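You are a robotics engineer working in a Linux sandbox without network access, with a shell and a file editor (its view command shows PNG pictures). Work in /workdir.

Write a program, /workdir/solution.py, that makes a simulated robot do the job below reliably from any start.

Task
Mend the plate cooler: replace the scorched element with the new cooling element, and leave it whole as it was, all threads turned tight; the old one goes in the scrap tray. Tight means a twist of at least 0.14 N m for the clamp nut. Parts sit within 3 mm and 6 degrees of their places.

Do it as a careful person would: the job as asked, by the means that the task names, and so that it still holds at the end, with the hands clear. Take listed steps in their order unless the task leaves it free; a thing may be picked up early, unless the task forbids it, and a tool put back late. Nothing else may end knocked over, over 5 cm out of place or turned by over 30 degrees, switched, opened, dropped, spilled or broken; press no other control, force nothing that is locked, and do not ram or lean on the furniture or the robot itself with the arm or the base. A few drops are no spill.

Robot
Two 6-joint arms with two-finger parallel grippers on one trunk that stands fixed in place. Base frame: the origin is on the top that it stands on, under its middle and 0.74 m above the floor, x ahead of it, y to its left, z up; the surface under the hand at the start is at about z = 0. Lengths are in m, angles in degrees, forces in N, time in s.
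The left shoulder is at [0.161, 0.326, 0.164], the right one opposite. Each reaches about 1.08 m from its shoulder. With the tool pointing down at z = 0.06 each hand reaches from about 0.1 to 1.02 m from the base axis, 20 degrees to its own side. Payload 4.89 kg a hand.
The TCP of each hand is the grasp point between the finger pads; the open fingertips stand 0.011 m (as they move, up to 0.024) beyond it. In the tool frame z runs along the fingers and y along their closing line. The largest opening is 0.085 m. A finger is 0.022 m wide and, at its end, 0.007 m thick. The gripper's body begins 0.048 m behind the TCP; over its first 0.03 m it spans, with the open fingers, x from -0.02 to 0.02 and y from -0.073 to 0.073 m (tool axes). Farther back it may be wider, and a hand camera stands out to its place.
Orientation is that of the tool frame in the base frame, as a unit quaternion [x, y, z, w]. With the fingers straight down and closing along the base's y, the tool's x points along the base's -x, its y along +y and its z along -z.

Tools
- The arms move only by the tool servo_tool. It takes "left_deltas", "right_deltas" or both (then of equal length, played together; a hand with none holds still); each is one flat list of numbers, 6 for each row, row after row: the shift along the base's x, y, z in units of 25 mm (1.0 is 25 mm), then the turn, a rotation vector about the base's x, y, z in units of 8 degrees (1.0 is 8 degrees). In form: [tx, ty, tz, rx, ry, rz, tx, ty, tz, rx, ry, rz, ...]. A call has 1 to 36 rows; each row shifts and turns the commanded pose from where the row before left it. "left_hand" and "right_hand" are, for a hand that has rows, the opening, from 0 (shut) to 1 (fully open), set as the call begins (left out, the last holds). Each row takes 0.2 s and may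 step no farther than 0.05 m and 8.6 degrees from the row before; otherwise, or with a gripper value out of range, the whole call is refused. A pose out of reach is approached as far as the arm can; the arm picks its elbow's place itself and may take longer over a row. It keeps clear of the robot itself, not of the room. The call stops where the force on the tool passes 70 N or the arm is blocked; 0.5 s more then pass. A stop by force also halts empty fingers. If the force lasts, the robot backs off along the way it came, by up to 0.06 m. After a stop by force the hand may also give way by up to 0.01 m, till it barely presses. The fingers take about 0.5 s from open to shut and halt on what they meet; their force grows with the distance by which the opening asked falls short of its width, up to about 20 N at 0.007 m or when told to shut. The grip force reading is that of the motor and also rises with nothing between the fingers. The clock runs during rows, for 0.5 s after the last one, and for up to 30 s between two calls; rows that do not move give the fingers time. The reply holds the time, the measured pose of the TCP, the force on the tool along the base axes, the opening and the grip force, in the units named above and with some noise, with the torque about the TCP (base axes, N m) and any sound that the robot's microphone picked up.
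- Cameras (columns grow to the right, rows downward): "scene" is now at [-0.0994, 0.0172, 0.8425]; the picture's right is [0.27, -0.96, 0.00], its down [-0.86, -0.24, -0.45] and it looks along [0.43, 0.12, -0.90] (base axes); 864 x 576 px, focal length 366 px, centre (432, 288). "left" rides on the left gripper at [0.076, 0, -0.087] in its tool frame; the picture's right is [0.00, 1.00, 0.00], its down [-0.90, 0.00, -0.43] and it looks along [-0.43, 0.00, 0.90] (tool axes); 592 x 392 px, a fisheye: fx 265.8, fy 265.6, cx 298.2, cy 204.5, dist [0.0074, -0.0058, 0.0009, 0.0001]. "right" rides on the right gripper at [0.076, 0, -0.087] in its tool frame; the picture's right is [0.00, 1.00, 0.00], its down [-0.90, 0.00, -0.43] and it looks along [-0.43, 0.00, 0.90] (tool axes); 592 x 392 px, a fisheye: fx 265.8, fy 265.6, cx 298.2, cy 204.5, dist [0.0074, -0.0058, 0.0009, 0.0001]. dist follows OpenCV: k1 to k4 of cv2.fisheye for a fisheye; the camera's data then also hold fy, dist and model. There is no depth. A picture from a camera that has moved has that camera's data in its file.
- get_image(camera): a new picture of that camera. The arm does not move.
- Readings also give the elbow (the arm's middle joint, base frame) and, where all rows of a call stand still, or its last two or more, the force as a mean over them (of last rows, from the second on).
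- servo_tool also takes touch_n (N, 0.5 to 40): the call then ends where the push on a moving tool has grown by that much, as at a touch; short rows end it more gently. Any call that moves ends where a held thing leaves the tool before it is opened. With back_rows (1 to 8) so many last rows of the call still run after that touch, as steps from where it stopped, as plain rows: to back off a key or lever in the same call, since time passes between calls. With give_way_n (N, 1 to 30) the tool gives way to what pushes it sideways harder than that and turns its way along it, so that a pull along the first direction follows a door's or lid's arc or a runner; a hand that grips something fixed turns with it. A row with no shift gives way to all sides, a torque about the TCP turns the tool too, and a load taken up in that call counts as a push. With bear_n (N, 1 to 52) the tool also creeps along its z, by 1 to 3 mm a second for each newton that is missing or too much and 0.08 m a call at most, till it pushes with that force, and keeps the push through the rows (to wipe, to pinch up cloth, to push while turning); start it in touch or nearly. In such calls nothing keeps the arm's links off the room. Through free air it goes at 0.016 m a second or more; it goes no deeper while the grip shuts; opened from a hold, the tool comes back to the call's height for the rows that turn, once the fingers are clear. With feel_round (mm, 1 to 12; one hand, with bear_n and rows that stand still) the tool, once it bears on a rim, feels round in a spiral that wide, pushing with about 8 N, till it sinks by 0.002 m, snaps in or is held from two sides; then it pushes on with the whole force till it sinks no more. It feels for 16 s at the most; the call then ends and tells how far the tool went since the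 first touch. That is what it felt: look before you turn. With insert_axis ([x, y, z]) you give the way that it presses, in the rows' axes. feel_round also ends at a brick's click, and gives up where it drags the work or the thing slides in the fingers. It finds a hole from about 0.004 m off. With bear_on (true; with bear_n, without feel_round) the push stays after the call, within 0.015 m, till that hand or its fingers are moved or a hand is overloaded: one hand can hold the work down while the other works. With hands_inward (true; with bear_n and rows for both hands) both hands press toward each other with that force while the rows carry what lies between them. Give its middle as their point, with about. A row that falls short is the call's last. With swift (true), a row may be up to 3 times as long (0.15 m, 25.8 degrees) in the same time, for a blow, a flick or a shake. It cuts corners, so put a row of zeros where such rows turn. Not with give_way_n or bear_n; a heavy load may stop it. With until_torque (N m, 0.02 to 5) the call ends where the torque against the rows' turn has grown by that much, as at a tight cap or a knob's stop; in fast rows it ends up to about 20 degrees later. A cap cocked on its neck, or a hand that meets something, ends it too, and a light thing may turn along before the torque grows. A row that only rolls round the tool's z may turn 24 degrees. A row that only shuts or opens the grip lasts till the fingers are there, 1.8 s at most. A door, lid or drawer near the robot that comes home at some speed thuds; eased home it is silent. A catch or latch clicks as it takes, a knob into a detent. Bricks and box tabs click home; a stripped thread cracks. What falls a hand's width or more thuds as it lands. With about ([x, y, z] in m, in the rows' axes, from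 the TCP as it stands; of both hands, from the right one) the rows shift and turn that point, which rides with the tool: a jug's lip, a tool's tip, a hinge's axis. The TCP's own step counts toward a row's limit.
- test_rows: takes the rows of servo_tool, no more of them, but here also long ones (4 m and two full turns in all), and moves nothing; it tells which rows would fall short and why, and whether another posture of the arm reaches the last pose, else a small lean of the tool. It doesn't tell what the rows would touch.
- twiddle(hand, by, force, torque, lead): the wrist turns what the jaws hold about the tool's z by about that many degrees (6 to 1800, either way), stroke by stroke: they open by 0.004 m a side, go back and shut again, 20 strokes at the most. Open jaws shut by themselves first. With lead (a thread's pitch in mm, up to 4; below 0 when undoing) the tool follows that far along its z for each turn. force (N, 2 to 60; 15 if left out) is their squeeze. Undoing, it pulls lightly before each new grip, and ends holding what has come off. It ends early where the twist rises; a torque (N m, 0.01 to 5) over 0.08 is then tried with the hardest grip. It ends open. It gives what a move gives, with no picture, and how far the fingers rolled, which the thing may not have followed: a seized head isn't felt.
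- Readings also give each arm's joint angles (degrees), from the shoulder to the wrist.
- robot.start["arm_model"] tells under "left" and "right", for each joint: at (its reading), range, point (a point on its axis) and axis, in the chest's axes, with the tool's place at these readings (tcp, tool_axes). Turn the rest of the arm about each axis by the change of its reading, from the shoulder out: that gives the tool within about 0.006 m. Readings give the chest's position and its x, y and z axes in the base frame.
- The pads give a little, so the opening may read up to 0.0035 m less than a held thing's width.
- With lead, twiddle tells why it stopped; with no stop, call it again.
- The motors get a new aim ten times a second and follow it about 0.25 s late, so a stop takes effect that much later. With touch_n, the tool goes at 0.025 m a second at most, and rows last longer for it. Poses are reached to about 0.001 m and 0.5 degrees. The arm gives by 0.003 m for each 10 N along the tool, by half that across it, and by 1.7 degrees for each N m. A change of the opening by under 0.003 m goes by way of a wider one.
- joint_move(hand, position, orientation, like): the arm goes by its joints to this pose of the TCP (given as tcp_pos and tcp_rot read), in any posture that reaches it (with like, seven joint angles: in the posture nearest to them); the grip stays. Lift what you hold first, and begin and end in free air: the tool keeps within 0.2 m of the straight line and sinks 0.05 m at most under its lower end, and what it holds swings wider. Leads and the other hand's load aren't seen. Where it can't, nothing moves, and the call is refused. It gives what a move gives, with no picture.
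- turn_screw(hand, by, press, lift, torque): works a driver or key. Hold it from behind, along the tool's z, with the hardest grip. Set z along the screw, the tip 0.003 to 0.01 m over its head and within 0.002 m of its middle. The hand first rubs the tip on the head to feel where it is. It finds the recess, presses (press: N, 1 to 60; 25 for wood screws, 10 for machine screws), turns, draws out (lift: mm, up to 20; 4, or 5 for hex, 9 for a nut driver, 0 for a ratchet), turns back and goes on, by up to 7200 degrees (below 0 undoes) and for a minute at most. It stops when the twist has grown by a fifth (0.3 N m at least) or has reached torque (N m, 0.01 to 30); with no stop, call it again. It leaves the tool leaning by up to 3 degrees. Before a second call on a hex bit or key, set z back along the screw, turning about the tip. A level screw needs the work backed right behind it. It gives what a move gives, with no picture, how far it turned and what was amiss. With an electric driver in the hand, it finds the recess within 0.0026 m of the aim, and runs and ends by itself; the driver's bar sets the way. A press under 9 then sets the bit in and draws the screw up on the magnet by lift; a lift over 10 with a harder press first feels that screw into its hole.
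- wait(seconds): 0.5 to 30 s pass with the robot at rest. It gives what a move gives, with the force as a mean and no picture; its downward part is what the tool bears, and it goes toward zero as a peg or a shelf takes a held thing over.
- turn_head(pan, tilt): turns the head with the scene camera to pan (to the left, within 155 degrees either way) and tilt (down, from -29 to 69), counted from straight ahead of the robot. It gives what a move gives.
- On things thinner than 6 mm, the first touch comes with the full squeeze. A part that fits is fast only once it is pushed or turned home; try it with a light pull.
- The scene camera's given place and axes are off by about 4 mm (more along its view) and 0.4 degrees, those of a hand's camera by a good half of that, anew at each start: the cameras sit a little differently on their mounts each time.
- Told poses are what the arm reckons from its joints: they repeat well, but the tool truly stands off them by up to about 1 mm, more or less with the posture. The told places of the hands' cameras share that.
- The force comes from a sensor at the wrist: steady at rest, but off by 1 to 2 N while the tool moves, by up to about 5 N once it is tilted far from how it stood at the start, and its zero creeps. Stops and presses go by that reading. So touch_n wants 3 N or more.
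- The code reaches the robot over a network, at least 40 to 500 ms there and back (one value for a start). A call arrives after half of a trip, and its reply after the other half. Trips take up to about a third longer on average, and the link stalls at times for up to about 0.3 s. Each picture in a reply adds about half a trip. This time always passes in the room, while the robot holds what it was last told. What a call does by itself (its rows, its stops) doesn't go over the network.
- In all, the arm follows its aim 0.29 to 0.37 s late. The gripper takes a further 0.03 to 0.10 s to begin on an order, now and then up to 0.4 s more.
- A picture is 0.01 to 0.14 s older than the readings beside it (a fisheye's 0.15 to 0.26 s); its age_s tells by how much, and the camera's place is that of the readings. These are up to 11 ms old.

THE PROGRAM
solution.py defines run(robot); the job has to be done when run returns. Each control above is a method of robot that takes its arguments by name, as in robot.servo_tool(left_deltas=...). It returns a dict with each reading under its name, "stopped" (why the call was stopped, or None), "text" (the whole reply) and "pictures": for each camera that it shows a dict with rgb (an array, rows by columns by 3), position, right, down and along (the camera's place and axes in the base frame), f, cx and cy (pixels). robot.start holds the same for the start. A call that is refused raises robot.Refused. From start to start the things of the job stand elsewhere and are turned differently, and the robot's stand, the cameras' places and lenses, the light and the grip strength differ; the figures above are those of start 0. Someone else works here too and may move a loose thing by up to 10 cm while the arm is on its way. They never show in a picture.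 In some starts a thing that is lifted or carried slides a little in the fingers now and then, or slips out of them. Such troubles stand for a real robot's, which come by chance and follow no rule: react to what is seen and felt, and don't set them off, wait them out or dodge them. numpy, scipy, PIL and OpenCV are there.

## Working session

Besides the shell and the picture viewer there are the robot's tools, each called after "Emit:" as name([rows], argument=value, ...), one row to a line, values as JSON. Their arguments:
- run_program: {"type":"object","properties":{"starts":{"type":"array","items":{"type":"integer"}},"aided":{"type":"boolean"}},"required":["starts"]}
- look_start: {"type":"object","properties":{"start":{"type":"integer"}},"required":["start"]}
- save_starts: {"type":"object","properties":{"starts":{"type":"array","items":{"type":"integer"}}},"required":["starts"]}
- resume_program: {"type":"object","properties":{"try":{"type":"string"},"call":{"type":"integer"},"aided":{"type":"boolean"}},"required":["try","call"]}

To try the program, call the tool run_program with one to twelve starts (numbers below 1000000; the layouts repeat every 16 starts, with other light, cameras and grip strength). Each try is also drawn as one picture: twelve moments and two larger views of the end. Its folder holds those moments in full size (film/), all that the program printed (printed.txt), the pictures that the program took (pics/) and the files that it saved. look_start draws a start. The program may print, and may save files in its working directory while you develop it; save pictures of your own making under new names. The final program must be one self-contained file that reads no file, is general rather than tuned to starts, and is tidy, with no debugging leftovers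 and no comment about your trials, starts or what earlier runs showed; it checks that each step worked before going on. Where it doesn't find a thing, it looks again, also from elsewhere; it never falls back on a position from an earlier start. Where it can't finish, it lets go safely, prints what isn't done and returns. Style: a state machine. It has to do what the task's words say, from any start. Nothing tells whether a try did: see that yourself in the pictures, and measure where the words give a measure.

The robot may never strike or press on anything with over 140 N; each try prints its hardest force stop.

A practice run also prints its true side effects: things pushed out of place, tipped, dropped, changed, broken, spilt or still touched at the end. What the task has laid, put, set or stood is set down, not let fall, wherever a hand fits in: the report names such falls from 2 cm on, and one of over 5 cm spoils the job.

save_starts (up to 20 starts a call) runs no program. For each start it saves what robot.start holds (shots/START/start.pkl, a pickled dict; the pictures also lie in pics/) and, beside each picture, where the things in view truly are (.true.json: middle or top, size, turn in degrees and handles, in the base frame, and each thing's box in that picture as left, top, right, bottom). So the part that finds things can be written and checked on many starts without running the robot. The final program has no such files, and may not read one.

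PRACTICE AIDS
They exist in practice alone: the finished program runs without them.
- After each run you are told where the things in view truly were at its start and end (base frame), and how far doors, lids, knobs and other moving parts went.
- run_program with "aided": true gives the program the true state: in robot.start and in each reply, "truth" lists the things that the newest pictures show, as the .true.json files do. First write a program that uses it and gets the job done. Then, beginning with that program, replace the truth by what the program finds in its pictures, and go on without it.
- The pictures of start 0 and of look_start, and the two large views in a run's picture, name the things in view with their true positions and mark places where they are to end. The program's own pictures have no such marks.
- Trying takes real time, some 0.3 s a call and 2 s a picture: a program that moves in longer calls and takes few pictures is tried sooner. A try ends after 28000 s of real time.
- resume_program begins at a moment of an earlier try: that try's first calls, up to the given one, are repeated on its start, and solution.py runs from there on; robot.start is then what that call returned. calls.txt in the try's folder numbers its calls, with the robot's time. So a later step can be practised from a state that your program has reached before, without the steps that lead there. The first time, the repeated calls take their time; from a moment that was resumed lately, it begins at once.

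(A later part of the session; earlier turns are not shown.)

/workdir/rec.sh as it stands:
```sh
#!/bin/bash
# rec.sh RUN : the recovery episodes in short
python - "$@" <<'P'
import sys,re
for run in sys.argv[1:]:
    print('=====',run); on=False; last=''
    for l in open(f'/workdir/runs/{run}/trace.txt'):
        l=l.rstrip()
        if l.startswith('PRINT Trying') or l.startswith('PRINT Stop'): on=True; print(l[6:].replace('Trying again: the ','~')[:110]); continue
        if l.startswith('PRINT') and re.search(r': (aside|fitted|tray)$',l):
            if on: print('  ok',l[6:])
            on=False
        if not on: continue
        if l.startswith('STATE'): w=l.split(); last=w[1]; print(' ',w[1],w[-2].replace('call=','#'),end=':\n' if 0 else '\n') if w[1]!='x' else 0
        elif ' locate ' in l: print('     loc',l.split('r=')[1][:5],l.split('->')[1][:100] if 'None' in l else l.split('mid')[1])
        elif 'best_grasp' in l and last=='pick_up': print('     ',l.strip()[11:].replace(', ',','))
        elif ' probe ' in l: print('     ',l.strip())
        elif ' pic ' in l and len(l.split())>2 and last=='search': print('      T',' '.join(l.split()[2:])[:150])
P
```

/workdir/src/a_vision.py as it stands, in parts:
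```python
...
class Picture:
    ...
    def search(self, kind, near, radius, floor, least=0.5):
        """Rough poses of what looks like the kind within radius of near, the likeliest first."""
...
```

Emit:
run_program(starts=[136,137,138,139,140,141,142,143,144,145,146,147], aided=true)

```text
start 136: the program ran to its end; ended at 1330 s after 687 calls; force stops 0; side effects: none; picture: runs/020_start136/film.png
truly, at the start (base frame, m): cooling element middle [0.265, 0.36, 0.022], turned -90.0 degrees; heat sink middle [0.3, 0.17, 0.053], turned -90.0 degrees; square fan middle [0.3, 0.17, 0.075], turned -90.0 degrees; filter guard middle [0.3, 0.17, 0.09], turned -90.0 degrees; stud collar middle [0.325, 0.195, 0.1], turned -90.0 degrees; stud collar middle [0.275, 0.145, 0.1], turned -90.0 degrees; clamp nut middle [0.325, 0.195, 0.113], turned -90.0 degrees; clamp nut middle [0.275, 0.145, 0.113], turned -90.0 degrees; scrap tray top [0.27, -0.05, 0.015], turned 90.0 degrees; cold plate middle [0.3, 0.17, 0.062], turned -90.0 degrees; cooler leaflet middle [0.615, 0.17, 0.133], turned -90.0 degrees; beige project board middle [0.34, 0.17, 0.01], turned -90.0 degrees; scrap tray middle [0.27, -0.05, 0.02], turned -90.0 degrees; grey work sock middle [0.391, 0.701, 0.003], its own corners (two of the hem, then the upper outer ends) [[0.575, 0.649, 0.006], [0.391, 0.79, 0.001], [0.189, 0.693, 0.002], [0.227, 0.622, 0.005]], the middle of its top edge [0.413, 0.689, 0.002], 100% lying open
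truly, at the end (base frame, m): cooling element middle [0.299, 0.17, 0.039], turned -90.0 degrees; heat sink middle [0.299, 0.17, 0.054], turned -90.0 degrees; square fan middle [0.299, 0.169, 0.075], turned -91.0 degrees; filter guard middle [0.299, 0.17, 0.09], turned -91.0 degrees; stud collar middle [0.324, 0.194, 0.1], turned -65.0 degrees; stud collar middle [0.273, 0.144, 0.1], turned -21.0 degrees; clamp nut middle [0.325, 0.195, 0.113], turned -136.0 degrees; clamp nut middle [0.274, 0.145, 0.113], turned 13.0 degrees; scorched element middle [0.27, -0.05, 0.017], turned -90.0 degrees; scrap tray top [0.27, -0.05, 0.015], turned 90.0 degrees; scrap tray middle [0.27, -0.05, 0.02], turned -90.0 degrees; cold plate middle [0.3, 0.17, 0.062], turned -90.0 degrees; beige project board middle [0.34, 0.17, 0.01], turned -90.0 degrees; orange t-shirt middle [0.363, -0.357, 0.048], its own corners (two of the hem, then the upper outer ends) [[0.354, -0.263, 0.007], [0.382, -0.368, 0.006], [0.233, -0.277, 0.016], [0.422, -0.288, 0.005]], the middle of its top edge [0.33, -0.468, 0.009], 12% lying open; cooler leaflet middle [0.615, 0.17, 0.133], turned -90.0 degrees
[268] drop heat sink down
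[271] ~heat sink has slipped out of the fingers.
[353] drop heat sink carry
[356] ~heat sink has slipped out of the fingers.
[452] drop fan up
[455] ~fan has slipped out of the fingers.
[686] The cooler is mended.
end t=1330 calls=687 real=2228

start 137: the program ran to its end; ended at 1567 s after 762 calls; force stops 0; side effects: none; picture: runs/020_start137/film.png
truly, at the start (base frame, m): cooling element middle [0.265, 0.36, 0.022], turned -90.0 degrees; heat sink middle [0.3, 0.17, 0.053], turned -90.0 degrees; square fan middle [0.3, 0.17, 0.075], turned -90.0 degrees; filter guard middle [0.3, 0.17, 0.09], turned -90.0 degrees; stud collar middle [0.325, 0.195, 0.1], turned -90.0 degrees; stud collar middle [0.275, 0.145, 0.1], turned -90.0 degrees; clamp nut middle [0.325, 0.195, 0.113], turned -90.0 degrees; clamp nut middle [0.275, 0.145, 0.113], turned -90.0 degrees; scrap tray top [0.27, -0.05, 0.015], turned 90.0 degrees; scrap tray middle [0.27, -0.05, 0.02], turned -90.0 degrees; cold plate middle [0.3, 0.17, 0.062], turned -90.0 degrees; cooler leaflet middle [0.615, 0.17, 0.133], turned -90.0 degrees; beige project board middle [0.34, 0.17, 0.01], turned -90.0 degrees; grey work sock middle [0.391, 0.701, 0.003], its own corners (two of the hem, then the upper outer ends) [[0.575, 0.649, 0.006], [0.391, 0.79, 0.001], [0.189, 0.693, 0.002], [0.227, 0.622, 0.005]], the middle of its top edge [0.413, 0.689, 0.002], 100% lying open
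truly, at the end (base frame, m): cooling element middle [0.3, 0.171, 0.039], turned -180.0 degrees; heat sink middle [0.3, 0.171, 0.054], turned -90.0 degrees; square fan middle [0.3, 0.171, 0.075], turned -90.0 degrees; filter guard middle [0.3, 0.17, 0.09], turned -90.0 degrees; stud collar middle [0.325, 0.195, 0.1], turned -40.0 degrees; stud collar middle [0.274, 0.145, 0.1], turned -37.0 degrees; clamp nut middle [0.325, 0.196, 0.113], turned -113.0 degrees; clamp nut middle [0.275, 0.146, 0.113], turned -2.0 degrees; scorched element middle [0.271, -0.049, 0.017], turned -90.0 degrees; scrap tray top [0.27, -0.05, 0.015], turned 90.0 degrees; scrap tray middle [0.27, -0.05, 0.02], turned -90.0 degrees; cold plate middle [0.3, 0.171, 0.062], turned -90.0 degrees; beige project board middle [0.34, 0.171, 0.01], turned -90.0 degrees; orange t-shirt middle [0.363, -0.357, 0.048], its own corners (two of the hem, then the upper outer ends) [[0.354, -0.263, 0.007], [0.382, -0.368, 0.006], [0.233, -0.277, 0.016], [0.422, -0.288, 0.005]], the middle of its top edge [0.33, -0.468, 0.009], 12% lying open; cooler leaflet middle [0.615, 0.17, 0.133], turned -90.0 degrees
[294] drop scorched element down
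[297] ~scorched element has slipped out of the fingers.
[357] drop new element carry
[360] ~new element has slipped out of the fingers.
[383] ~fingers did not meet the new element.
[497] drop fan down
[500] ~fan has slipped out of the fingers.
[761] The cooler is mended.
end t=1567 calls=762 real=2206

start 138: the program ran to its end; ended at 1347 s after 709 calls; force stops 0; side effects: none; picture: runs/020_start138/film.png
truly, at the start (base frame, m): cooling element middle [0.265, 0.36, 0.022], turned -90.0 degrees; heat sink middle [0.3, 0.17, 0.053], turned -90.0 degrees; square fan middle [0.3, 0.17, 0.075], turned -90.0 degrees; filter guard middle [0.3, 0.17, 0.09], turned -90.0 degrees; stud collar middle [0.325, 0.195, 0.1], turned -90.0 degrees; stud collar middle [0.275, 0.145, 0.1], turned -90.0 degrees; clamp nut middle [0.325, 0.195, 0.113], turned -90.0 degrees; clamp nut middle [0.275, 0.145, 0.113], turned -90.0 degrees; scrap tray top [0.27, -0.05, 0.015], turned 90.0 degrees; cooler leaflet middle [0.615, 0.17, 0.133], turned -90.0 degrees; grey work sock middle [0.391, 0.701, 0.003], its own corners (two of the hem, then the upper outer ends) [[0.575, 0.649, 0.006], [0.391, 0.79, 0.001], [0.189, 0.693, 0.002], [0.227, 0.622, 0.005]], the middle of its top edge [0.413, 0.689, 0.002], 100% lying open; scrap tray middle [0.27, -0.05, 0.02], turned -90.0 degrees; beige project board middle [0.34, 0.17, 0.01], turned -90.0 degrees; cold plate middle [0.3, 0.17, 0.062], turned -90.0 degrees
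truly, at the end (base frame, m): cooling element middle [0.3, 0.17, 0.039], turned -90.0 degrees; heat sink middle [0.3, 0.17, 0.054], turned -90.0 degrees; square fan middle [0.3, 0.17, 0.075], turned -90.0 degrees; filter guard middle [0.3, 0.17, 0.09], turned -90.0 degrees; stud collar middle [0.325, 0.195, 0.1], turned -64.0 degrees; stud collar middle [0.275, 0.144, 0.1], turned -38.0 degrees; clamp nut middle [0.325, 0.195, 0.113], turned -53.0 degrees; clamp nut middle [0.275, 0.145, 0.113], turned -15.0 degrees; scorched element middle [0.271, -0.05, 0.017], turned -89.0 degrees; scrap tray top [0.27, -0.05, 0.015], turned 90.0 degrees; scrap tray middle [0.27, -0.05, 0.02], turned -90.0 degrees; cold plate middle [0.3, 0.17, 0.062], turned -90.0 degrees; beige project board middle [0.34, 0.17, 0.01], turned -90.0 degrees; orange t-shirt middle [0.363, -0.357, 0.048], its own corners (two of the hem, then the upper outer ends) [[0.354, -0.263, 0.007], [0.382, -0.368, 0.006], [0.233, -0.277, 0.016], [0.422, -0.288, 0.005]], the middle of its top edge [0.33, -0.468, 0.009], 12% lying open; cooler leaflet middle [0.615, 0.17, 0.133], turned -90.0 degrees
[243] drop fan down
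[246] ~fan has slipped out of the fingers.
[272] drop heat sink up
[275] ~heat sink has slipped out of the fingers.
[381] drop heat sink carry
[384] ~heat sink has slipped out of the fingers.
[567] ~clamp nut does not lie where it did.
[708] The cooler is mended.
end t=1347 calls=709 real=2154

start 139: the program ran to its end; ended at 1793 s after 794 calls; force stops 0; side effects: none; picture: runs/020_start139/film.png
truly, at the start (base frame, m): cooling element middle [0.265, 0.36, 0.022], turned -90.0 degrees; heat sink middle [0.3, 0.17, 0.053], turned -90.0 degrees; square fan middle [0.3, 0.17, 0.075], turned -90.0 degrees; filter guard middle [0.3, 0.17, 0.09], turned -90.0 degrees; stud collar middle [0.325, 0.195, 0.1], turned -90.0 degrees; stud collar middle [0.275, 0.145, 0.1], turned -90.0 degrees; clamp nut middle [0.325, 0.195, 0.113], turned -90.0 degrees; clamp nut middle [0.275, 0.145, 0.113], turned -90.0 degrees; scrap tray top [0.27, -0.05, 0.015], turned 90.0 degrees; cooler leaflet middle [0.615, 0.17, 0.133], turned -90.0 degrees; beige project board middle [0.34, 0.17, 0.01], turned -90.0 degrees; cold plate middle [0.3, 0.17, 0.062], turned -90.0 degrees; grey work sock middle [0.391, 0.701, 0.003], its own corners (two of the hem, then the upper outer ends) [[0.575, 0.649, 0.006], [0.391, 0.79, 0.001], [0.189, 0.693, 0.002], [0.227, 0.622, 0.005]], the middle of its top edge [0.413, 0.689, 0.002], 100% lying open; scrap tray middle [0.27, -0.05, 0.02], turned -90.0 degrees; grey work sock middle [0.391, 0.826, 0.003], its own corners (two of the hem, then the upper outer ends) [[0.575, 0.774, 0.006], [0.391, 0.915, 0.001], [0.189, 0.818, 0.002], [0.227, 0.747, 0.005]], the middle of its top edge [0.413, 0.814, 0.002], 100%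 lying open
truly, at the end (base frame, m): cooling element middle [0.3, 0.17, 0.039], turned -90.0 degrees; heat sink middle [0.3, 0.17, 0.054], turned -90.0 degrees; square fan middle [0.3, 0.17, 0.075], turned -90.0 degrees; filter guard middle [0.3, 0.17, 0.09], turned 0.0 degrees; stud collar middle [0.325, 0.195, 0.1], turned -60.0 degrees; stud collar middle [0.275, 0.145, 0.1], turned -23.0 degrees; clamp nut middle [0.325, 0.195, 0.113], turned -45.0 degrees; clamp nut middle [0.275, 0.145, 0.113], turned 20.0 degrees; scorched element middle [0.271, -0.05, 0.017], turned -90.0 degrees; scrap tray top [0.27, -0.05, 0.015], turned 90.0 degrees; scrap tray middle [0.27, -0.05, 0.02], turned -90.0 degrees; cold plate middle [0.3, 0.17, 0.062], turned -90.0 degrees; beige project board middle [0.34, 0.17, 0.01], turned -90.0 degrees; orange t-shirt middle [0.363, -0.357, 0.048], its own corners (two of the hem, then the upper outer ends) [[0.354, -0.263, 0.007], [0.382, -0.368, 0.006], [0.233, -0.277, 0.016], [0.422, -0.288, 0.005]], the middle of its top edge [0.33, -0.468, 0.009], 12% lying open; cooler leaflet middle [0.615, 0.17, 0.133], turned -90.0 degrees
[223] drop guard up
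[226] ~guard has slipped out of the fingers.
[340] drop new element carry
[343] ~new element has slipped out of the fingers.
[448] drop guard carry
[451] ~guard has slipped out of the fingers.
[706] ~clamp nut does not lie where it did.
[793] The cooler is mended.
end t=1793 calls=794 real=2371

start 140: the program ran to its end; ended at 1469 s after 891 calls; force stops 0; side effects: none; picture: runs/020_start140/film.png
truly, at the start (base frame, m): cooling element middle [0.265, 0.36, 0.022], turned -90.0 degrees; heat sink middle [0.3, 0.17, 0.053], turned -90.0 degrees; square fan middle [0.3, 0.17, 0.075], turned -90.0 degrees; filter guard middle [0.3, 0.17, 0.09], turned -90.0 degrees; stud collar middle [0.325, 0.195, 0.1], turned -90.0 degrees; stud collar middle [0.275, 0.145, 0.1], turned -90.0 degrees; clamp nut middle [0.325, 0.195, 0.113], turned -90.0 degrees; clamp nut middle [0.275, 0.145, 0.113], turned -90.0 degrees; scrap tray top [0.27, -0.05, 0.015], turned 90.0 degrees; cooler leaflet middle [0.615, 0.17, 0.133], turned -90.0 degrees; beige project board middle [0.34, 0.17, 0.01], turned -90.0 degrees; cold plate middle [0.3, 0.17, 0.062], turned -90.0 degrees; scrap tray middle [0.27, -0.05, 0.02], turned -90.0 degrees; grey work sock middle [0.391, 0.701, 0.003], its own corners (two of the hem, then the upper outer ends) [[0.575, 0.649, 0.006], [0.391, 0.79, 0.001], [0.189, 0.693, 0.002], [0.227, 0.622, 0.005]], the middle of its top edge [0.413, 0.689, 0.002], 100% lying open; grey work sock middle [0.391, 0.826, 0.003], its own corners (two of the hem, then the upper outer ends) [[0.575, 0.774, 0.006], [0.391, 0.915, 0.001], [0.189, 0.818, 0.002], [0.227, 0.747, 0.005]], the middle of its top edge [0.413, 0.814, 0.002], 100%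 lying open
truly, at the end (base frame, m): cooling element middle [0.3, 0.17, 0.039], turned 0.0 degrees; heat sink middle [0.3, 0.171, 0.054], turned -90.0 degrees; square fan middle [0.3, 0.17, 0.075], turned -91.0 degrees; filter guard middle [0.3, 0.17, 0.09], turned -91.0 degrees; stud collar middle [0.326, 0.195, 0.1], turned -81.0 degrees; stud collar middle [0.275, 0.146, 0.1], turned -25.0 degrees; clamp nut middle [0.325, 0.195, 0.113], turned -110.0 degrees; clamp nut middle [0.275, 0.145, 0.113], turned -32.0 degrees; scorched element middle [0.27, -0.049, 0.017], turned -90.0 degrees; scrap tray top [0.27, -0.05, 0.015], turned 90.0 degrees; scrap tray middle [0.27, -0.05, 0.02], turned -90.0 degrees; cold plate middle [0.3, 0.17, 0.062], turned -91.0 degrees; beige project board middle [0.34, 0.17, 0.01], turned -90.0 degrees; orange t-shirt middle [0.363, -0.357, 0.048], its own corners (two of the hem, then the upper outer ends) [[0.354, -0.263, 0.007], [0.382, -0.368, 0.006], [0.233, -0.277, 0.016], [0.422, -0.288, 0.005]], the middle of its top edge [0.33, -0.468, 0.009], 12% lying open; cooler leaflet middle [0.615, 0.17, 0.133], turned -90.0 degrees
[302] drop new element up
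[305] ~new element has slipped out of the fingers.
[338] ~new element has slipped out of the fingers.
[392] ~fingers did not meet the new element.
[420] ~new element has slipped out of the fingers.
[500] drop fan up
[503] ~fan has slipped out of the fingers.
[557] drop guard carry
[560] ~guard has slipped out of the fingers.
[705] ~collar does not lie where it did.
[890] The cooler is mended.
end t=1469 calls=891 real=2234

start 141: the program ran to its end; ended at 1321 s after 673 calls; force stops 0; side effects: none; picture: runs/020_start141/film.png
truly, at the start (base frame, m): cooling element middle [0.265, 0.36, 0.022], turned -90.0 degrees; heat sink middle [0.3, 0.17, 0.053], turned -90.0 degrees; square fan middle [0.3, 0.17, 0.075], turned -90.0 degrees; filter guard middle [0.3, 0.17, 0.09], turned -90.0 degrees; stud collar middle [0.325, 0.195, 0.1], turned -90.0 degrees; stud collar middle [0.275, 0.145, 0.1], turned -90.0 degrees; clamp nut middle [0.325, 0.195, 0.113], turned -90.0 degrees; clamp nut middle [0.275, 0.145, 0.113], turned -90.0 degrees; scrap tray top [0.27, -0.05, 0.015], turned 90.0 degrees; cooler leaflet middle [0.615, 0.17, 0.133], turned -90.0 degrees; beige project board middle [0.34, 0.17, 0.01], turned -90.0 degrees; cold plate middle [0.3, 0.17, 0.062], turned -90.0 degrees; scrap tray middle [0.27, -0.05, 0.02], turned -90.0 degrees; grey work sock middle [0.39, 0.701, 0.003], its own corners (two of the hem, then the upper outer ends) [[0.575, 0.649, 0.006], [0.391, 0.79, 0.001], [0.189, 0.693, 0.002], [0.227, 0.622, 0.005]], the middle of its top edge [0.413, 0.689, 0.002], 100% lying open
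truly, at the end (base frame, m): cooling element middle [0.299, 0.17, 0.039], turned -91.0 degrees; heat sink middle [0.299, 0.17, 0.054], turned -91.0 degrees; square fan middle [0.299, 0.17, 0.075], turned -91.0 degrees; filter guard middle [0.299, 0.17, 0.09], turned -91.0 degrees; stud collar middle [0.325, 0.195, 0.1], turned -50.0 degrees; stud collar middle [0.274, 0.145, 0.1], turned -49.0 degrees; clamp nut middle [0.325, 0.195, 0.113], turned -107.0 degrees; clamp nut middle [0.274, 0.145, 0.113], turned -46.0 degrees; scorched element middle [0.269, -0.049, 0.017], turned -90.0 degrees; scrap tray top [0.27, -0.05, 0.015], turned 90.0 degrees; scrap tray middle [0.27, -0.05, 0.02], turned -90.0 degrees; cold plate middle [0.299, 0.17, 0.062], turned -91.0 degrees; beige project board middle [0.339, 0.17, 0.01], turned -90.0 degrees; orange t-shirt middle [0.363, -0.357, 0.048], its own corners (two of the hem, then the upper outer ends) [[0.354, -0.263, 0.007], [0.382, -0.367, 0.006], [0.233, -0.277, 0.016], [0.422, -0.287, 0.005]], the middle of its top edge [0.33, -0.467, 0.009], 12% lying open; cooler leaflet middle [0.615, 0.17, 0.133], turned -90.0 degrees
[227] drop guard down
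[230] ~guard has slipped out of the fingers.
[352] drop heat sink down
[355] ~heat sink has slipped out of the fingers.
[434] drop fan up
[437] ~fan has slipped out of the fingers.
[672] The cooler is mended.
end t=1321 calls=673 real=2088

start 142: the program ran to its end; ended at 1362 s after 798 calls; force stops 0; side effects: none; picture: runs/020_start142/film.png
truly, at the start (base frame, m): cooling element middle [0.265, 0.36, 0.022], turned -90.0 degrees; heat sink middle [0.3, 0.17, 0.053], turned -90.0 degrees; square fan middle [0.3, 0.17, 0.075], turned -90.0 degrees; filter guard middle [0.3, 0.17, 0.09], turned -90.0 degrees; stud collar middle [0.325, 0.195, 0.1], turned -90.0 degrees; stud collar middle [0.275, 0.145, 0.1], turned -90.0 degrees; clamp nut middle [0.325, 0.195, 0.113], turned -90.0 degrees; clamp nut middle [0.275, 0.145, 0.113], turned -90.0 degrees; scrap tray top [0.27, -0.05, 0.015], turned 90.0 degrees; scrap tray middle [0.27, -0.05, 0.02], turned -90.0 degrees; cold plate middle [0.3, 0.17, 0.062], turned -90.0 degrees; cooler leaflet middle [0.615, 0.17, 0.133], turned -90.0 degrees; beige project board middle [0.34, 0.17, 0.01], turned -90.0 degrees; grey work sock middle [0.391, 0.701, 0.003], its own corners (two of the hem, then the upper outer ends) [[0.575, 0.649, 0.006], [0.391, 0.79, 0.001], [0.189, 0.693, 0.002], [0.227, 0.622, 0.005]], the middle of its top edge [0.413, 0.689, 0.002], 100% lying open
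truly, at the end (base frame, m): cooling element middle [0.3, 0.17, 0.039], turned -90.0 degrees; heat sink middle [0.3, 0.171, 0.054], turned -90.0 degrees; square fan middle [0.3, 0.17, 0.075], turned -90.0 degrees; filter guard middle [0.299, 0.17, 0.09], turned -90.0 degrees; stud collar middle [0.324, 0.196, 0.1], turned -61.0 degrees; stud collar middle [0.274, 0.145, 0.1], turned 112.0 degrees; clamp nut middle [0.325, 0.195, 0.113], turned -70.0 degrees; clamp nut middle [0.275, 0.145, 0.113], turned 15.0 degrees; scorched element middle [0.272, -0.051, 0.017], turned 90.0 degrees; scrap tray top [0.272, -0.051, 0.015], turned 90.0 degrees; scrap tray middle [0.272, -0.051, 0.02], turned -90.0 degrees; cold plate middle [0.3, 0.17, 0.062], turned -90.0 degrees; beige project board middle [0.34, 0.17, 0.01], turned -90.0 degrees; orange t-shirt middle [0.363, -0.357, 0.048], its own corners (two of the hem, then the upper outer ends) [[0.354, -0.263, 0.007], [0.382, -0.368, 0.006], [0.233, -0.277, 0.016], [0.422, -0.288, 0.005]], the middle of its top edge [0.33, -0.468, 0.009], 12% lying open; cooler leaflet middle [0.615, 0.17, 0.133], turned -90.0 degrees
[281] drop scorched element carry
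[284] ~scorched element has slipped out of the fingers.
[399] drop heat sink down
[402] ~heat sink has slipped out of the fingers.
[486] drop fan down
[489] ~fan has slipped out of the fingers.
[609] ~collar does not lie where it did.
[797] The cooler is mended.
end t=1362 calls=798 real=2091

start 143: the program ran to its end; ended at 1777 s after 846 calls; force stops 0; side effects: none; picture: runs/020_start143/film.png
truly, at the start (base frame, m): cooling element middle [0.265, 0.36, 0.022], turned -90.0 degrees; heat sink middle [0.3, 0.17, 0.053], turned -90.0 degrees; square fan middle [0.3, 0.17, 0.075], turned -90.0 degrees; filter guard middle [0.3, 0.17, 0.09], turned -90.0 degrees; stud collar middle [0.325, 0.195, 0.1], turned -90.0 degrees; stud collar middle [0.275, 0.145, 0.1], turned -90.0 degrees; clamp nut middle [0.325, 0.195, 0.113], turned -90.0 degrees; clamp nut middle [0.275, 0.145, 0.113], turned -90.0 degrees; scrap tray top [0.27, -0.05, 0.015], turned 90.0 degrees; scrap tray middle [0.27, -0.05, 0.02], turned -90.0 degrees; cold plate middle [0.3, 0.17, 0.062], turned -90.0 degrees; beige project board middle [0.34, 0.17, 0.01], turned -90.0 degrees; cooler leaflet middle [0.615, 0.17, 0.133], turned -90.0 degrees; grey work sock middle [0.391, 0.701, 0.003], its own corners (two of the hem, then the upper outer ends) [[0.575, 0.649, 0.006], [0.391, 0.79, 0.001], [0.189, 0.693, 0.002], [0.227, 0.622, 0.005]], the middle of its top edge [0.413, 0.689, 0.002], 100% lying open
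truly, at the end (base frame, m): cooling element middle [0.3, 0.17, 0.039], turned -91.0 degrees; heat sink middle [0.3, 0.17, 0.054], turned -91.0 degrees; square fan middle [0.3, 0.169, 0.075], turned -91.0 degrees; filter guard middle [0.3, 0.169, 0.09], turned -91.0 degrees; stud collar middle [0.325, 0.194, 0.1], turned -62.0 degrees; stud collar middle [0.273, 0.145, 0.1], turned -37.0 degrees; clamp nut middle [0.325, 0.194, 0.113], turned -63.0 degrees; clamp nut middle [0.275, 0.145, 0.113], turned 0.0 degrees; scorched element middle [0.27, -0.05, 0.017], turned -89.0 degrees; scrap tray top [0.27, -0.05, 0.015], turned 90.0 degrees; scrap tray middle [0.27, -0.05, 0.02], turned -90.0 degrees; cold plate middle [0.3, 0.17, 0.062], turned -91.0 degrees; beige project board middle [0.34, 0.17, 0.01], turned -90.0 degrees; orange t-shirt middle [0.363, -0.357, 0.048], its own corners (two of the hem, then the upper outer ends) [[0.354, -0.263, 0.007], [0.382, -0.368, 0.006], [0.233, -0.277, 0.016], [0.422, -0.288, 0.005]], the middle of its top edge [0.33, -0.468, 0.009], 12% lying open; cooler leaflet middle [0.615, 0.17, 0.133], turned -90.0 degrees
[258] drop heat sink up
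[261] ~heat sink has slipped out of the fingers.
[284] drop heat sink carry
[287] ~heat sink has slipped out of the fingers.
[558] drop heat sink up
[561] ~heat sink has slipped out of the fingers.
[708] ~fingers did not meet the clamp nut.
[845] The cooler is mended.
end t=1777 calls=846 real=2880

start 144: the program ran to its end; ended at 1569 s after 844 calls; force stops 0; side effects: none; picture: runs/020_start144/film.png
truly, at the start (base frame, m): cooling element middle [0.265, 0.36, 0.022], turned -90.0 degrees; heat sink middle [0.3, 0.17, 0.053], turned -90.0 degrees; square fan middle [0.3, 0.17, 0.075], turned -90.0 degrees; filter guard middle [0.3, 0.17, 0.09], turned -90.0 degrees; stud collar middle [0.325, 0.195, 0.1], turned -90.0 degrees; stud collar middle [0.275, 0.145, 0.1], turned -90.0 degrees; clamp nut middle [0.325, 0.195, 0.113], turned -90.0 degrees; clamp nut middle [0.275, 0.145, 0.113], turned -90.0 degrees; scrap tray top [0.27, -0.05, 0.015], turned 90.0 degrees; grey work sock middle [0.39, 0.701, 0.003], its own corners (two of the hem, then the upper outer ends) [[0.575, 0.649, 0.006], [0.391, 0.79, 0.001], [0.189, 0.693, 0.002], [0.227, 0.622, 0.005]], the middle of its top edge [0.413, 0.689, 0.002], 100% lying open; cold plate middle [0.3, 0.17, 0.062], turned -90.0 degrees; cooler leaflet middle [0.614, 0.18, 0.133], turned -90.0 degrees; beige project board middle [0.34, 0.17, 0.01], turned -90.0 degrees; scrap tray middle [0.27, -0.05, 0.02], turned -90.0 degrees; grey work sock middle [0.39, 0.826, 0.003], its own corners (two of the hem, then the upper outer ends) [[0.575, 0.774, 0.006], [0.391, 0.915, 0.001], [0.189, 0.818, 0.002], [0.227, 0.747, 0.005]], the middle of its top edge [0.413, 0.814, 0.002],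 100% lying open
truly, at the end (base frame, m): cooling element middle [0.299, 0.169, 0.039], turned 90.0 degrees; heat sink middle [0.299, 0.17, 0.054], turned -90.0 degrees; square fan middle [0.299, 0.17, 0.075], turned -90.0 degrees; filter guard middle [0.299, 0.17, 0.09], turned -180.0 degrees; stud collar middle [0.324, 0.195, 0.1], turned -29.0 degrees; stud collar middle [0.273, 0.145, 0.1], turned -23.0 degrees; clamp nut middle [0.325, 0.195, 0.113], turned -68.0 degrees; clamp nut middle [0.275, 0.145, 0.113], turned -42.0 degrees; scorched element middle [0.27, -0.05, 0.017], turned -90.0 degrees; scrap tray top [0.27, -0.05, 0.015], turned 90.0 degrees; scrap tray middle [0.27, -0.05, 0.02], turned -90.0 degrees; cold plate middle [0.3, 0.17, 0.062], turned -90.0 degrees; beige project board middle [0.339, 0.17, 0.01], turned -90.0 degrees; orange t-shirt middle [0.362, -0.358, 0.048], its own corners (two of the hem, then the upper outer ends) [[0.354, -0.264, 0.007], [0.381, -0.369, 0.006], [0.232, -0.278, 0.016], [0.422, -0.289, 0.005]], the middle of its top edge [0.329, -0.469, 0.009], 12% lying open; cooler leaflet middle [0.614, 0.18, 0.133], turned -90.0 degrees
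[223] drop guard carry
[226] ~guard has slipped out of the fingers.
[281] drop fan carry
[284] ~fan has slipped out of the fingers.
[529] drop new element carry
[532] ~new element has slipped out of the fingers.
[843] The cooler is mended.
end t=1569 calls=844 real=2392

start 145: the program ran to its end; ended at 1158 s after 643 calls; force stops 0; side effects: none; picture: runs/020_start145/film.png
truly, at the start (base frame, m): cooling element middle [0.265, 0.36, 0.022], turned -90.0 degrees; heat sink middle [0.3, 0.17, 0.053], turned -90.0 degrees; square fan middle [0.3, 0.17, 0.075], turned -90.0 degrees; filter guard middle [0.3, 0.17, 0.09], turned -90.0 degrees; stud collar middle [0.325, 0.195, 0.1], turned -90.0 degrees; stud collar middle [0.275, 0.145, 0.1], turned -90.0 degrees; clamp nut middle [0.325, 0.195, 0.113], turned -90.0 degrees; clamp nut middle [0.275, 0.145, 0.113], turned -90.0 degrees; scrap tray top [0.166, 0.193, 0.013], turned 15.0 degrees; grey work sock middle [0.391, 0.701, 0.003], its own corners (two of the hem, then the upper outer ends) [[0.575, 0.649, 0.006], [0.391, 0.79, 0.001], [0.189, 0.693, 0.002], [0.227, 0.622, 0.005]], the middle of its top edge [0.413, 0.689, 0.002], 100% lying open; cooler leaflet middle [0.622, 0.192, 0.133], turned -90.0 degrees; grey work sock middle [0.391, 0.826, 0.003], its own corners (two of the hem, then the upper outer ends) [[0.575, 0.774, 0.006], [0.391, 0.915, 0.001], [0.189, 0.818, 0.002], [0.227, 0.747, 0.005]], the middle of its top edge [0.413, 0.814, 0.002], 100% lying open; beige project board middle [0.34, 0.17, 0.01], turned -90.0 degrees; cold plate middle [0.3, 0.17, 0.062], turned -90.0 degrees; yellow duster middle [0.066, 0.671, 0.02], its own corners [[0.154,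 0.72, 0.009], [-0.013, 0.765, 0.006], [-0.025, 0.604, 0.005], [0.156, 0.61, 0.005]], 32% lying open
truly, at the end (base frame, m): cooling element middle [0.3, 0.169, 0.039], turned -91.0 degrees; heat sink middle [0.301, 0.169, 0.054], turned -91.0 degrees; square fan middle [0.3, 0.169, 0.075], turned -91.0 degrees; filter guard middle [0.299, 0.169, 0.09], turned 180.0 degrees; stud collar middle [0.325, 0.194, 0.1], turned -70.0 degrees; stud collar middle [0.273, 0.144, 0.1], turned -38.0 degrees; clamp nut middle [0.325, 0.194, 0.113], turned -124.0 degrees; clamp nut middle [0.275, 0.145, 0.113], turned -31.0 degrees; scorched element middle [0.167, 0.192, 0.015], turned -91.0 degrees; scrap tray top [0.166, 0.193, 0.012], turned 15.0 degrees; cold plate middle [0.3, 0.17, 0.062], turned -91.0 degrees; scrap tray middle [0.165, 0.193, 0.017], turned -165.0 degrees; beige project board middle [0.34, 0.17, 0.01], turned -90.0 degrees; cooler leaflet middle [0.622, 0.192, 0.133], turned -90.0 degrees
[229] drop guard carry
[232] ~guard has slipped out of the fingers.
[304] drop heat sink up
[307] ~heat sink has slipped out of the fingers.
[331] drop heat sink down
[334] ~heat sink has slipped out of the fingers.
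[642] The cooler is mended.
end t=1158 calls=643 real=1863

start 146: the program ran to its end; ended at 1458 s after 742 calls; force stops 0; side effects: none; picture: runs/020_start146/film.png
truly, at the start (base frame, m): cooling element middle [0.265, 0.36, 0.022], turned -90.0 degrees; heat sink middle [0.3, 0.17, 0.053], turned -90.0 degrees; square fan middle [0.3, 0.17, 0.075], turned -90.0 degrees; filter guard middle [0.3, 0.17, 0.09], turned -90.0 degrees; stud collar middle [0.325, 0.195, 0.1], turned -90.0 degrees; stud collar middle [0.275, 0.145, 0.1], turned -90.0 degrees; clamp nut middle [0.325, 0.195, 0.113], turned -90.0 degrees; clamp nut middle [0.275, 0.145, 0.113], turned -90.0 degrees; scrap tray top [0.27, -0.05, 0.015], turned 90.0 degrees; grey work sock middle [0.391, 0.701, 0.003], its own corners (two of the hem, then the upper outer ends) [[0.575, 0.649, 0.006], [0.391, 0.79, 0.001], [0.189, 0.693, 0.002], [0.227, 0.622, 0.005]], the middle of its top edge [0.413, 0.689, 0.002], 100% lying open; cold plate middle [0.3, 0.17, 0.062], turned -90.0 degrees; cooler leaflet middle [0.618, 0.157, 0.133], turned -91.0 degrees; beige project board middle [0.34, 0.17, 0.01], turned -90.0 degrees; scrap tray middle [0.27, -0.05, 0.02], turned -90.0 degrees; grey work sock middle [0.391, 0.826, 0.003], its own corners (two of the hem, then the upper outer ends) [[0.575, 0.774, 0.006], [0.391, 0.915, 0.001], [0.189, 0.818, 0.002], [0.227, 0.747, 0.005]], the middle of its top edge [0.413, 0.814, 0.002], 100% lying open
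truly, at the end (base frame, m): cooling element middle [0.3, 0.171, 0.039], turned 179.0 degrees; heat sink middle [0.3, 0.171, 0.054], turned -91.0 degrees; square fan middle [0.3, 0.17, 0.075], turned -91.0 degrees; filter guard middle [0.3, 0.17, 0.09], turned -91.0 degrees; stud collar middle [0.325, 0.194, 0.1], turned -53.0 degrees; stud collar middle [0.274, 0.146, 0.1], turned -40.0 degrees; clamp nut middle [0.326, 0.195, 0.113], turned -65.0 degrees; clamp nut middle [0.275, 0.145, 0.113], turned 14.0 degrees; scorched element middle [0.27, -0.049, 0.017], turned -90.0 degrees; scrap tray top [0.27, -0.05, 0.015], turned 90.0 degrees; scrap tray middle [0.27, -0.05, 0.02], turned -90.0 degrees; cold plate middle [0.3, 0.17, 0.062], turned -91.0 degrees; beige project board middle [0.34, 0.17, 0.01], turned -90.0 degrees; orange t-shirt middle [0.363, -0.357, 0.048], its own corners (two of the hem, then the upper outer ends) [[0.354, -0.263, 0.007], [0.382, -0.368, 0.006], [0.233, -0.277, 0.016], [0.422, -0.288, 0.005]], the middle of its top edge [0.33, -0.468, 0.009], 12% lying open; cooler leaflet middle [0.618, 0.157, 0.133], turned -91.0 degrees
[306] drop new element carry
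[309] ~new element has slipped out of the fingers.
[418] drop fan carry
[421] ~fan has slipped out of the fingers.
[517] drop guard up
[520] ~guard has slipped out of the fingers.
[741] The cooler is mended.
end t=1458 calls=742 real=2199

start 147: the program ran to its end; ended at 1453 s after 807 calls; force stops 0; side effects: none; picture: runs/020_start147/film.png
truly, at the start (base frame, m): cooling element middle [0.265, 0.31, 0.022], turned -90.0 degrees; heat sink middle [0.3, 0.12, 0.053], turned -90.0 degrees; square fan middle [0.3, 0.12, 0.075], turned -90.0 degrees; filter guard middle [0.3, 0.12, 0.09], turned -90.0 degrees; stud collar middle [0.325, 0.145, 0.1], turned -90.0 degrees; stud collar middle [0.275, 0.095, 0.1], turned -90.0 degrees; clamp nut middle [0.325, 0.145, 0.113], turned -90.0 degrees; clamp nut middle [0.275, 0.095, 0.113], turned -90.0 degrees; scrap tray top [0.27, -0.1, 0.015], turned 90.0 degrees; cooler leaflet middle [0.615, 0.12, 0.133], turned -90.0 degrees; grey work sock middle [0.391, 0.651, 0.003], its own corners (two of the hem, then the upper outer ends) [[0.575, 0.599, 0.006], [0.391, 0.74, 0.001], [0.189, 0.643, 0.002], [0.227, 0.572, 0.005]], the middle of its top edge [0.413, 0.639, 0.002], 100% lying open; beige project board middle [0.34, 0.12, 0.01], turned -90.0 degrees; scrap tray middle [0.27, -0.1, 0.02], turned -90.0 degrees; cold plate middle [0.3, 0.12, 0.062], turned -90.0 degrees; grey work sock middle [0.391, 0.776, 0.003], its own corners (two of the hem, then the upper outer ends) [[0.575, 0.724, 0.006], [0.391, 0.865, 0.001], [0.189, 0.768, 0.002], [0.227, 0.697, 0.005]], the middle of its top edge [0.413, 0.764, 0.002], 100% lying open
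truly, at the end (base frame, m): cooling element middle [0.3, 0.121, 0.039], turned 0.0 degrees; heat sink middle [0.299, 0.12, 0.054], turned 90.0 degrees; square fan middle [0.3, 0.121, 0.075], turned -90.0 degrees; filter guard middle [0.3, 0.121, 0.09], turned -90.0 degrees; stud collar middle [0.325, 0.146, 0.1], turned -64.0 degrees; stud collar middle [0.274, 0.095, 0.1], turned -34.0 degrees; clamp nut middle [0.325, 0.146, 0.113], turned -56.0 degrees; clamp nut middle [0.275, 0.095, 0.113], turned 13.0 degrees; scorched element middle [0.268, -0.099, 0.017], turned 0.0 degrees; scrap tray top [0.27, -0.1, 0.015], turned 90.0 degrees; scrap tray middle [0.27, -0.1, 0.02], turned -90.0 degrees; cold plate middle [0.3, 0.12, 0.062], turned -90.0 degrees; beige project board middle [0.34, 0.121, 0.01], turned -90.0 degrees; orange t-shirt middle [0.363, -0.407, 0.048], its own corners (two of the hem, then the upper outer ends) [[0.354, -0.313, 0.007], [0.382, -0.418, 0.006], [0.233, -0.327, 0.016], [0.422, -0.338, 0.005]], the middle of its top edge [0.33, -0.518, 0.009], 12% lying open; cooler leaflet middle [0.615, 0.12, 0.133], turned -90.0 degrees
[280] drop scorched element carry
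[283] ~scorched element has slipped out of the fingers.
[343] drop new element down
[346] ~new element has slipped out of the fingers.
[371] ~fingers did not meet the new element.
[491] drop heat sink carry
[494] ~heat sink has slipped out of the fingers.
[806] The cooler is mended.
end t=1453 calls=807 real=2334
```

```bash
cd /workdir; ./rec.sh 020_start144 020_start143 020_start137 020_start147 020_start140 | cut -c1-140 | grep -v "^  *\(search\|lay_aside\|fit_on\|pick_up\) #\|probe -\?0" | head -150
```

```text
===== 020_start144
~guard has slipped out of the fingers.
      T heatsink:[299,170,54],-90.0,0 squarefan:[299,170,76],-90.0,0 filterguard:[366,98,25],-90.0,18
     loc 0.022  [365.4, 98.3, 24.3] tilt 18 sup 0.96
      [365.4,94.8,42.5,89.8,-1.9,0.1] pitch 20->20 snug False cost 10.6
      T filterguard:[392,-37,16],-180.0,0
     loc 0.022  [390.9, -37.2, 15.5] tilt 0 sup 0.96
  ok guard: aside
~fan has slipped out of the fingers.
      T squarefan:[385,267,21],5.0,180 studcollar:[363,303,17],-44.0,0
     loc 0.022  [384.6, 267.3, 20.8] tilt 180 sup 0.81
      [391.2,268.0,34.8,185.2,-3.6,34.7] pitch -35->55 snug False cost 44.4
      T squarefan:[431,-138,41],-89.0,90
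     loc 0.022  [429.6, -137.6, 40.6] tilt 90 sup 0.96
      [429.7,-149.7,45.8,90.6,34.8,0.2] pitch -35->55 snug False cost 13.9
      T squarefan:[431,-136,21],90.0,180
     loc 0.022  [430.5, -136.1, 20.7] tilt 179 sup 0.80
      [423.8,-135.9,34.6,0.5,-0.7,-35.3] pitch -35->55 snug False cost 43.5
      T squarefan:[437,-137,41],1.0,90
     loc 0.022  [435.7, -137.3, 40.8] tilt 90 sup 0.96
      [436.0,-149.4,46.0,91.3,35.0,0.8] pitch -35->55 snug False cost 14.0
      T squarefan:[432,-136,21],0.0,180
     loc 0.022  None
     loc 0.022  [431.2, -135.8, 20.7] tilt 179 sup 0.81
      [424.4,-136.0,34.6,0.2,1.1,-35.4] pitch -35->55 snug False cost 43.5
      T squarefan:[430,-139,41],141.0,90
     loc 0.022  [429.7, -138.9, 40.6] tilt 90 sup 0.97
      [429.9,-126.8,45.8,-91.1,-35.1,0.4] pitch -35->55 snug False cost 14.0
      T squarefan:[431,-135,21],-90.0,0
     loc 0.022  [430.5, -135.5, 20.4] tilt 1 sup 0.86
  ok fan: aside
~new element has slipped out of the fingers.
      T coolingelement:[329,275,22],89.0,155 clampnut:[319,300,19],158.0,0
     loc 0.022  [328.1, 275.3, 22.3] tilt 25 sup 0.95
      [327.6,269.0,44.6,-91.5,4.7,-0.9] pitch -20->-20 snug False cost 10.9
      T coolingelement:[300,-173,13],90.0,180 clampnut:[320,300,19],158.0,0
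     loc 0.022  [299.2, -172.5, 13.2] tilt 2 sup 1.00
      [299.2,-172.5,34.3,0.3,0.0,-0.0] pitch 0->0 snug True cost 0.0
  ok new element: fitted
===== 020_start143
~heat sink has slipped out of the fingers.
      T heatsink:[300,170,54],-89.0,0
     loc 0.022  [281.5, 149.6, 30.5] tilt 15 sup 0.45
      probe 21.2
      [300.0,168.8,62.0,0.2,0.0,0.0] pitch 0->0 snug True cost 0.0
~heat sink has slipped out of the fingers.
      T heatsink:[312,98,32],-91.0,19 scorchedelement:[300,170,39],-90.0,0
     loc 0.022  None
     loc 0.022  [312.8, 96.7, 33.1] tilt 22 sup 0.44
     loc 0.05   None
     loc 0.022  None
     loc 0.022  None
     loc 0.022  None
     loc 0.022  [315.9, 204.3, 49.4] tilt 86 sup 0.44
     loc 0.022  None
     loc 0.022  [309.5, -256.9, 56.8] tilt 87 sup 0.41
     loc 0.022  [464.4, -256.2, 57.3] tilt 90 sup 0.29
     loc 0.022  None
     loc 0.022  None
     loc 0.022  [312.5, 96.4, 30.6] tilt 18 sup 0.44
      [312.7,94.7,44.3,89.1,2.1,-0.2] pitch 20->20 snug False cost 10.7
      T heatsink:[389,-55,23],-90.0,0
     loc 0.022  [389.8, -56.0, 23.5] tilt 1 sup 0.83
  ok heat sink: aside
~heat sink has slipped out of the fingers.
     loc 0.022  [389.2, -56.8, 24.0] tilt 1 sup 0.84
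      [389.2,-56.8,31.8,0.2,0.0,0.0] pitch 0->0 snug True cost 0.0
  ok heat sink: fitted
~fingers did not meet the clamp nut.
      T clampnut:[432,83,19],158.0,0
     loc 0.022  [432.1, 81.9, 17.4] tilt 0 sup 0.99
      [432.1,81.9,37.3,0.0,0.0,0.0] pitch 0->0 snug True cost 0.0
  start_nut #735
  run_down #745
  ok clamp nut: fitted
===== 020_start137
~scorched element has slipped out of the fingers.
      T scorchedelement:[270,-48,17],-90.0,0
     loc 0.022  [269.8, -47.4, 18.2] tilt 1 sup 1.00
      [269.8,-47.4,38.7,0.5,0.0,0.0] pitch 0->0 snug True cost 0.0
  scrap #328
  ok scorched element: tray
~new element has slipped out of the fingers.
      T coolingelement:[276,331,18],-90.0,15
     loc 0.022  [276.9, 332.3, 19.4] tilt 12 sup 0.99
      [289.9,328.2,39.5,0.5,11.9,0.0] pitch 0->0 snug False cost 11.2
~fingers did not meet the new element.
      T coolingelement:[277,314,13],-91.0,0
     loc 0.022  [277.2, 314.8, 14.1] tilt 1 sup 1.00
      [277.4,327.8,34.6,88.7,0.0,-0.0] pitch 0->0 snug False cost 10.4
      T coolingelement:[380,-144,13],-180.0,0
     loc 0.022  [380.6, -143.3, 13.9] tilt 1 sup 1.00
      [380.6,-143.3,34.6,0.0,0.0,-0.0] pitch 0->0 snug True cost 0.0
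  ok new element: fitted
~fan has slipped out of the fingers.
      T coolingelement:[300,170,39],-179.0,0 heatsink:[300,170,54],-90.0,0 squarefan:[299,170,76],-89.0,0 coldplate:[300,171,62],-90.0,0
     loc 0.022  [300.2, 171.0, 75.2] tilt 3 sup 0.91
      [300.2,171.0,86.2,0.6,0.0,0.0] pitch 0->0 snug True cost 0.0
      T squarefan:[393,-36,21],-90.0,0
     loc 0.022  [393.6, -35.0, 20.7] tilt 2 sup 0.88
      [393.6,-35.0,32.6,-0.1,0.0,0.0] pitch 0->0 snug True cost 0.0
  ok fan: fitted
===== 020_start147
~scorched element has slipped out of the fingers.
      T scorchedelement:[305,27,13],94.0,180
     loc 0.022  [304.5, 28.3, 13.8] tilt 1 sup 1.00
      [304.5,28.3,34.7,94.0,0.0,0.0] pitch 0->0 snug True cost 0.5
  scrap #310
  ok scorched element: tray
~new element has slipped out of the fingers.
      T coolingelement:[296,110,42],-71.0,6
     loc 0.022  [283.0, 109.3, 130.0] tilt 7 sup 0.34
      probe 4.4
      [298.7,121.8,62.1,0.1,0.0,0.0] pitch 0->0 snug True cost 0.0
~fingers did not meet the new element.
      T coolingelement:[236,120,23],0.0,28
     loc 0.022  [284.9, 133.6, 126.8] tilt 5 sup 0.44
      probe None
     loc 0.022  None
     loc 0.022  [235.3, 120.9, 22.7] tilt 29 sup 1.00
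      [231.8,120.8,46.8,-0.1,0.2,5.8] pitch 35->35 snug False cost 10.6
      T coolingelement:[381,-94,13],0.0,0 coldplate:[300,120,62],-90.0,0
     loc 0.022  [380.3, -93.2, 13.8] tilt 2 sup 1.00
      [380.3,-93.2,34.7,0.4,0.0,-0.0] pitch 0->0 snug True cost 0.0
  ok new element: fitted
~heat sink has slipped out of the fingers.
      T heatsink:[318,210,31],-85.0,16
     loc 0.022  None
      probe None
     loc 0.022  [316.9, 210.7, 31.2] tilt 15 sup 0.83
      [316.8,210.1,42.6,-84.9,-5.1,-0.9] pitch -20->-20 snug False cost 10.9
      T heatsink:[351,346,23],90.0,0 clampnut:[318,249,19],157.0,0
     loc 0.022  [350.4, 347.5, 24.7] tilt 1 sup 0.87
      [350.4,347.5,32.2,-0.2,0.0,0.0] pitch 0->0 snug True cost 0.0
  ok heat sink: fitted
===== 020_start140
~new element has slipped out of the fingers.
      T coolingelement:[265,361,22],-90.0,0
     loc 0.022  [264.9, 361.6, 23.1] tilt 1 sup 1.00
      [264.9,361.6,43.6,-0.4,0.0,-0.0] pitch 0->0 snug True cost 0.0
~new element has slipped out of the fingers.
      T coolingelement:[301,294,21],-107.0,24 clampnut:[330,297,19],116.0,0
     loc 0.022  [301.1, 294.8, 21.4] tilt 21 sup 0.95
      [296.6,296.0,44.1,-17.0,0.3,-0.7] pitch 20->20 snug False cost 10.2
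      T coolingelement:[381,-144,13],-89.0,0 clampnut:[331,296,19],117.0,0
     loc 0.022  [380.3, -143.1, 14.1] tilt 2 sup 1.00
      [380.3,-143.1,34.2,0.9,0.0,-0.0] pitch 0->0 snug True cost 0.0
~fingers did not meet the new element.
      T coolingelement:[300,-200,13],-101.0,0
     loc 0.022  [299.9, -199.4, 13.5] tilt 1 sup 1.00
```

```bash
cd /workdir; python - <<'P'
import re
proof={'clamp_nut':.5,'collar':.45,'guard':.6,'fan':.55,'heat_sink':.52,'new_element':.6,'scorched_element':.6}
L=sorted(open('/tmp/d0').readlines()+open('/tmp/d1').readlines(),key=lambda l:int(l.split()[0]) if l[0].isdigit() else -1)
print(len(L))
for l in L:
    w=l.split()
    if 'sup=' not in l: print(l.strip()); continue
    s=float(re.search(r'sup=([\d.]+)',l)[1])
    if w[3]!='TRUE' or s<proof[w[2]]+.05: print(l.strip())
P
```

```text
189
263 128 collar false d=180 tilt=0/0 sup=1.00 t=2
284 130 collar false d=177 tilt=0/0 sup=1.00 t=2
```

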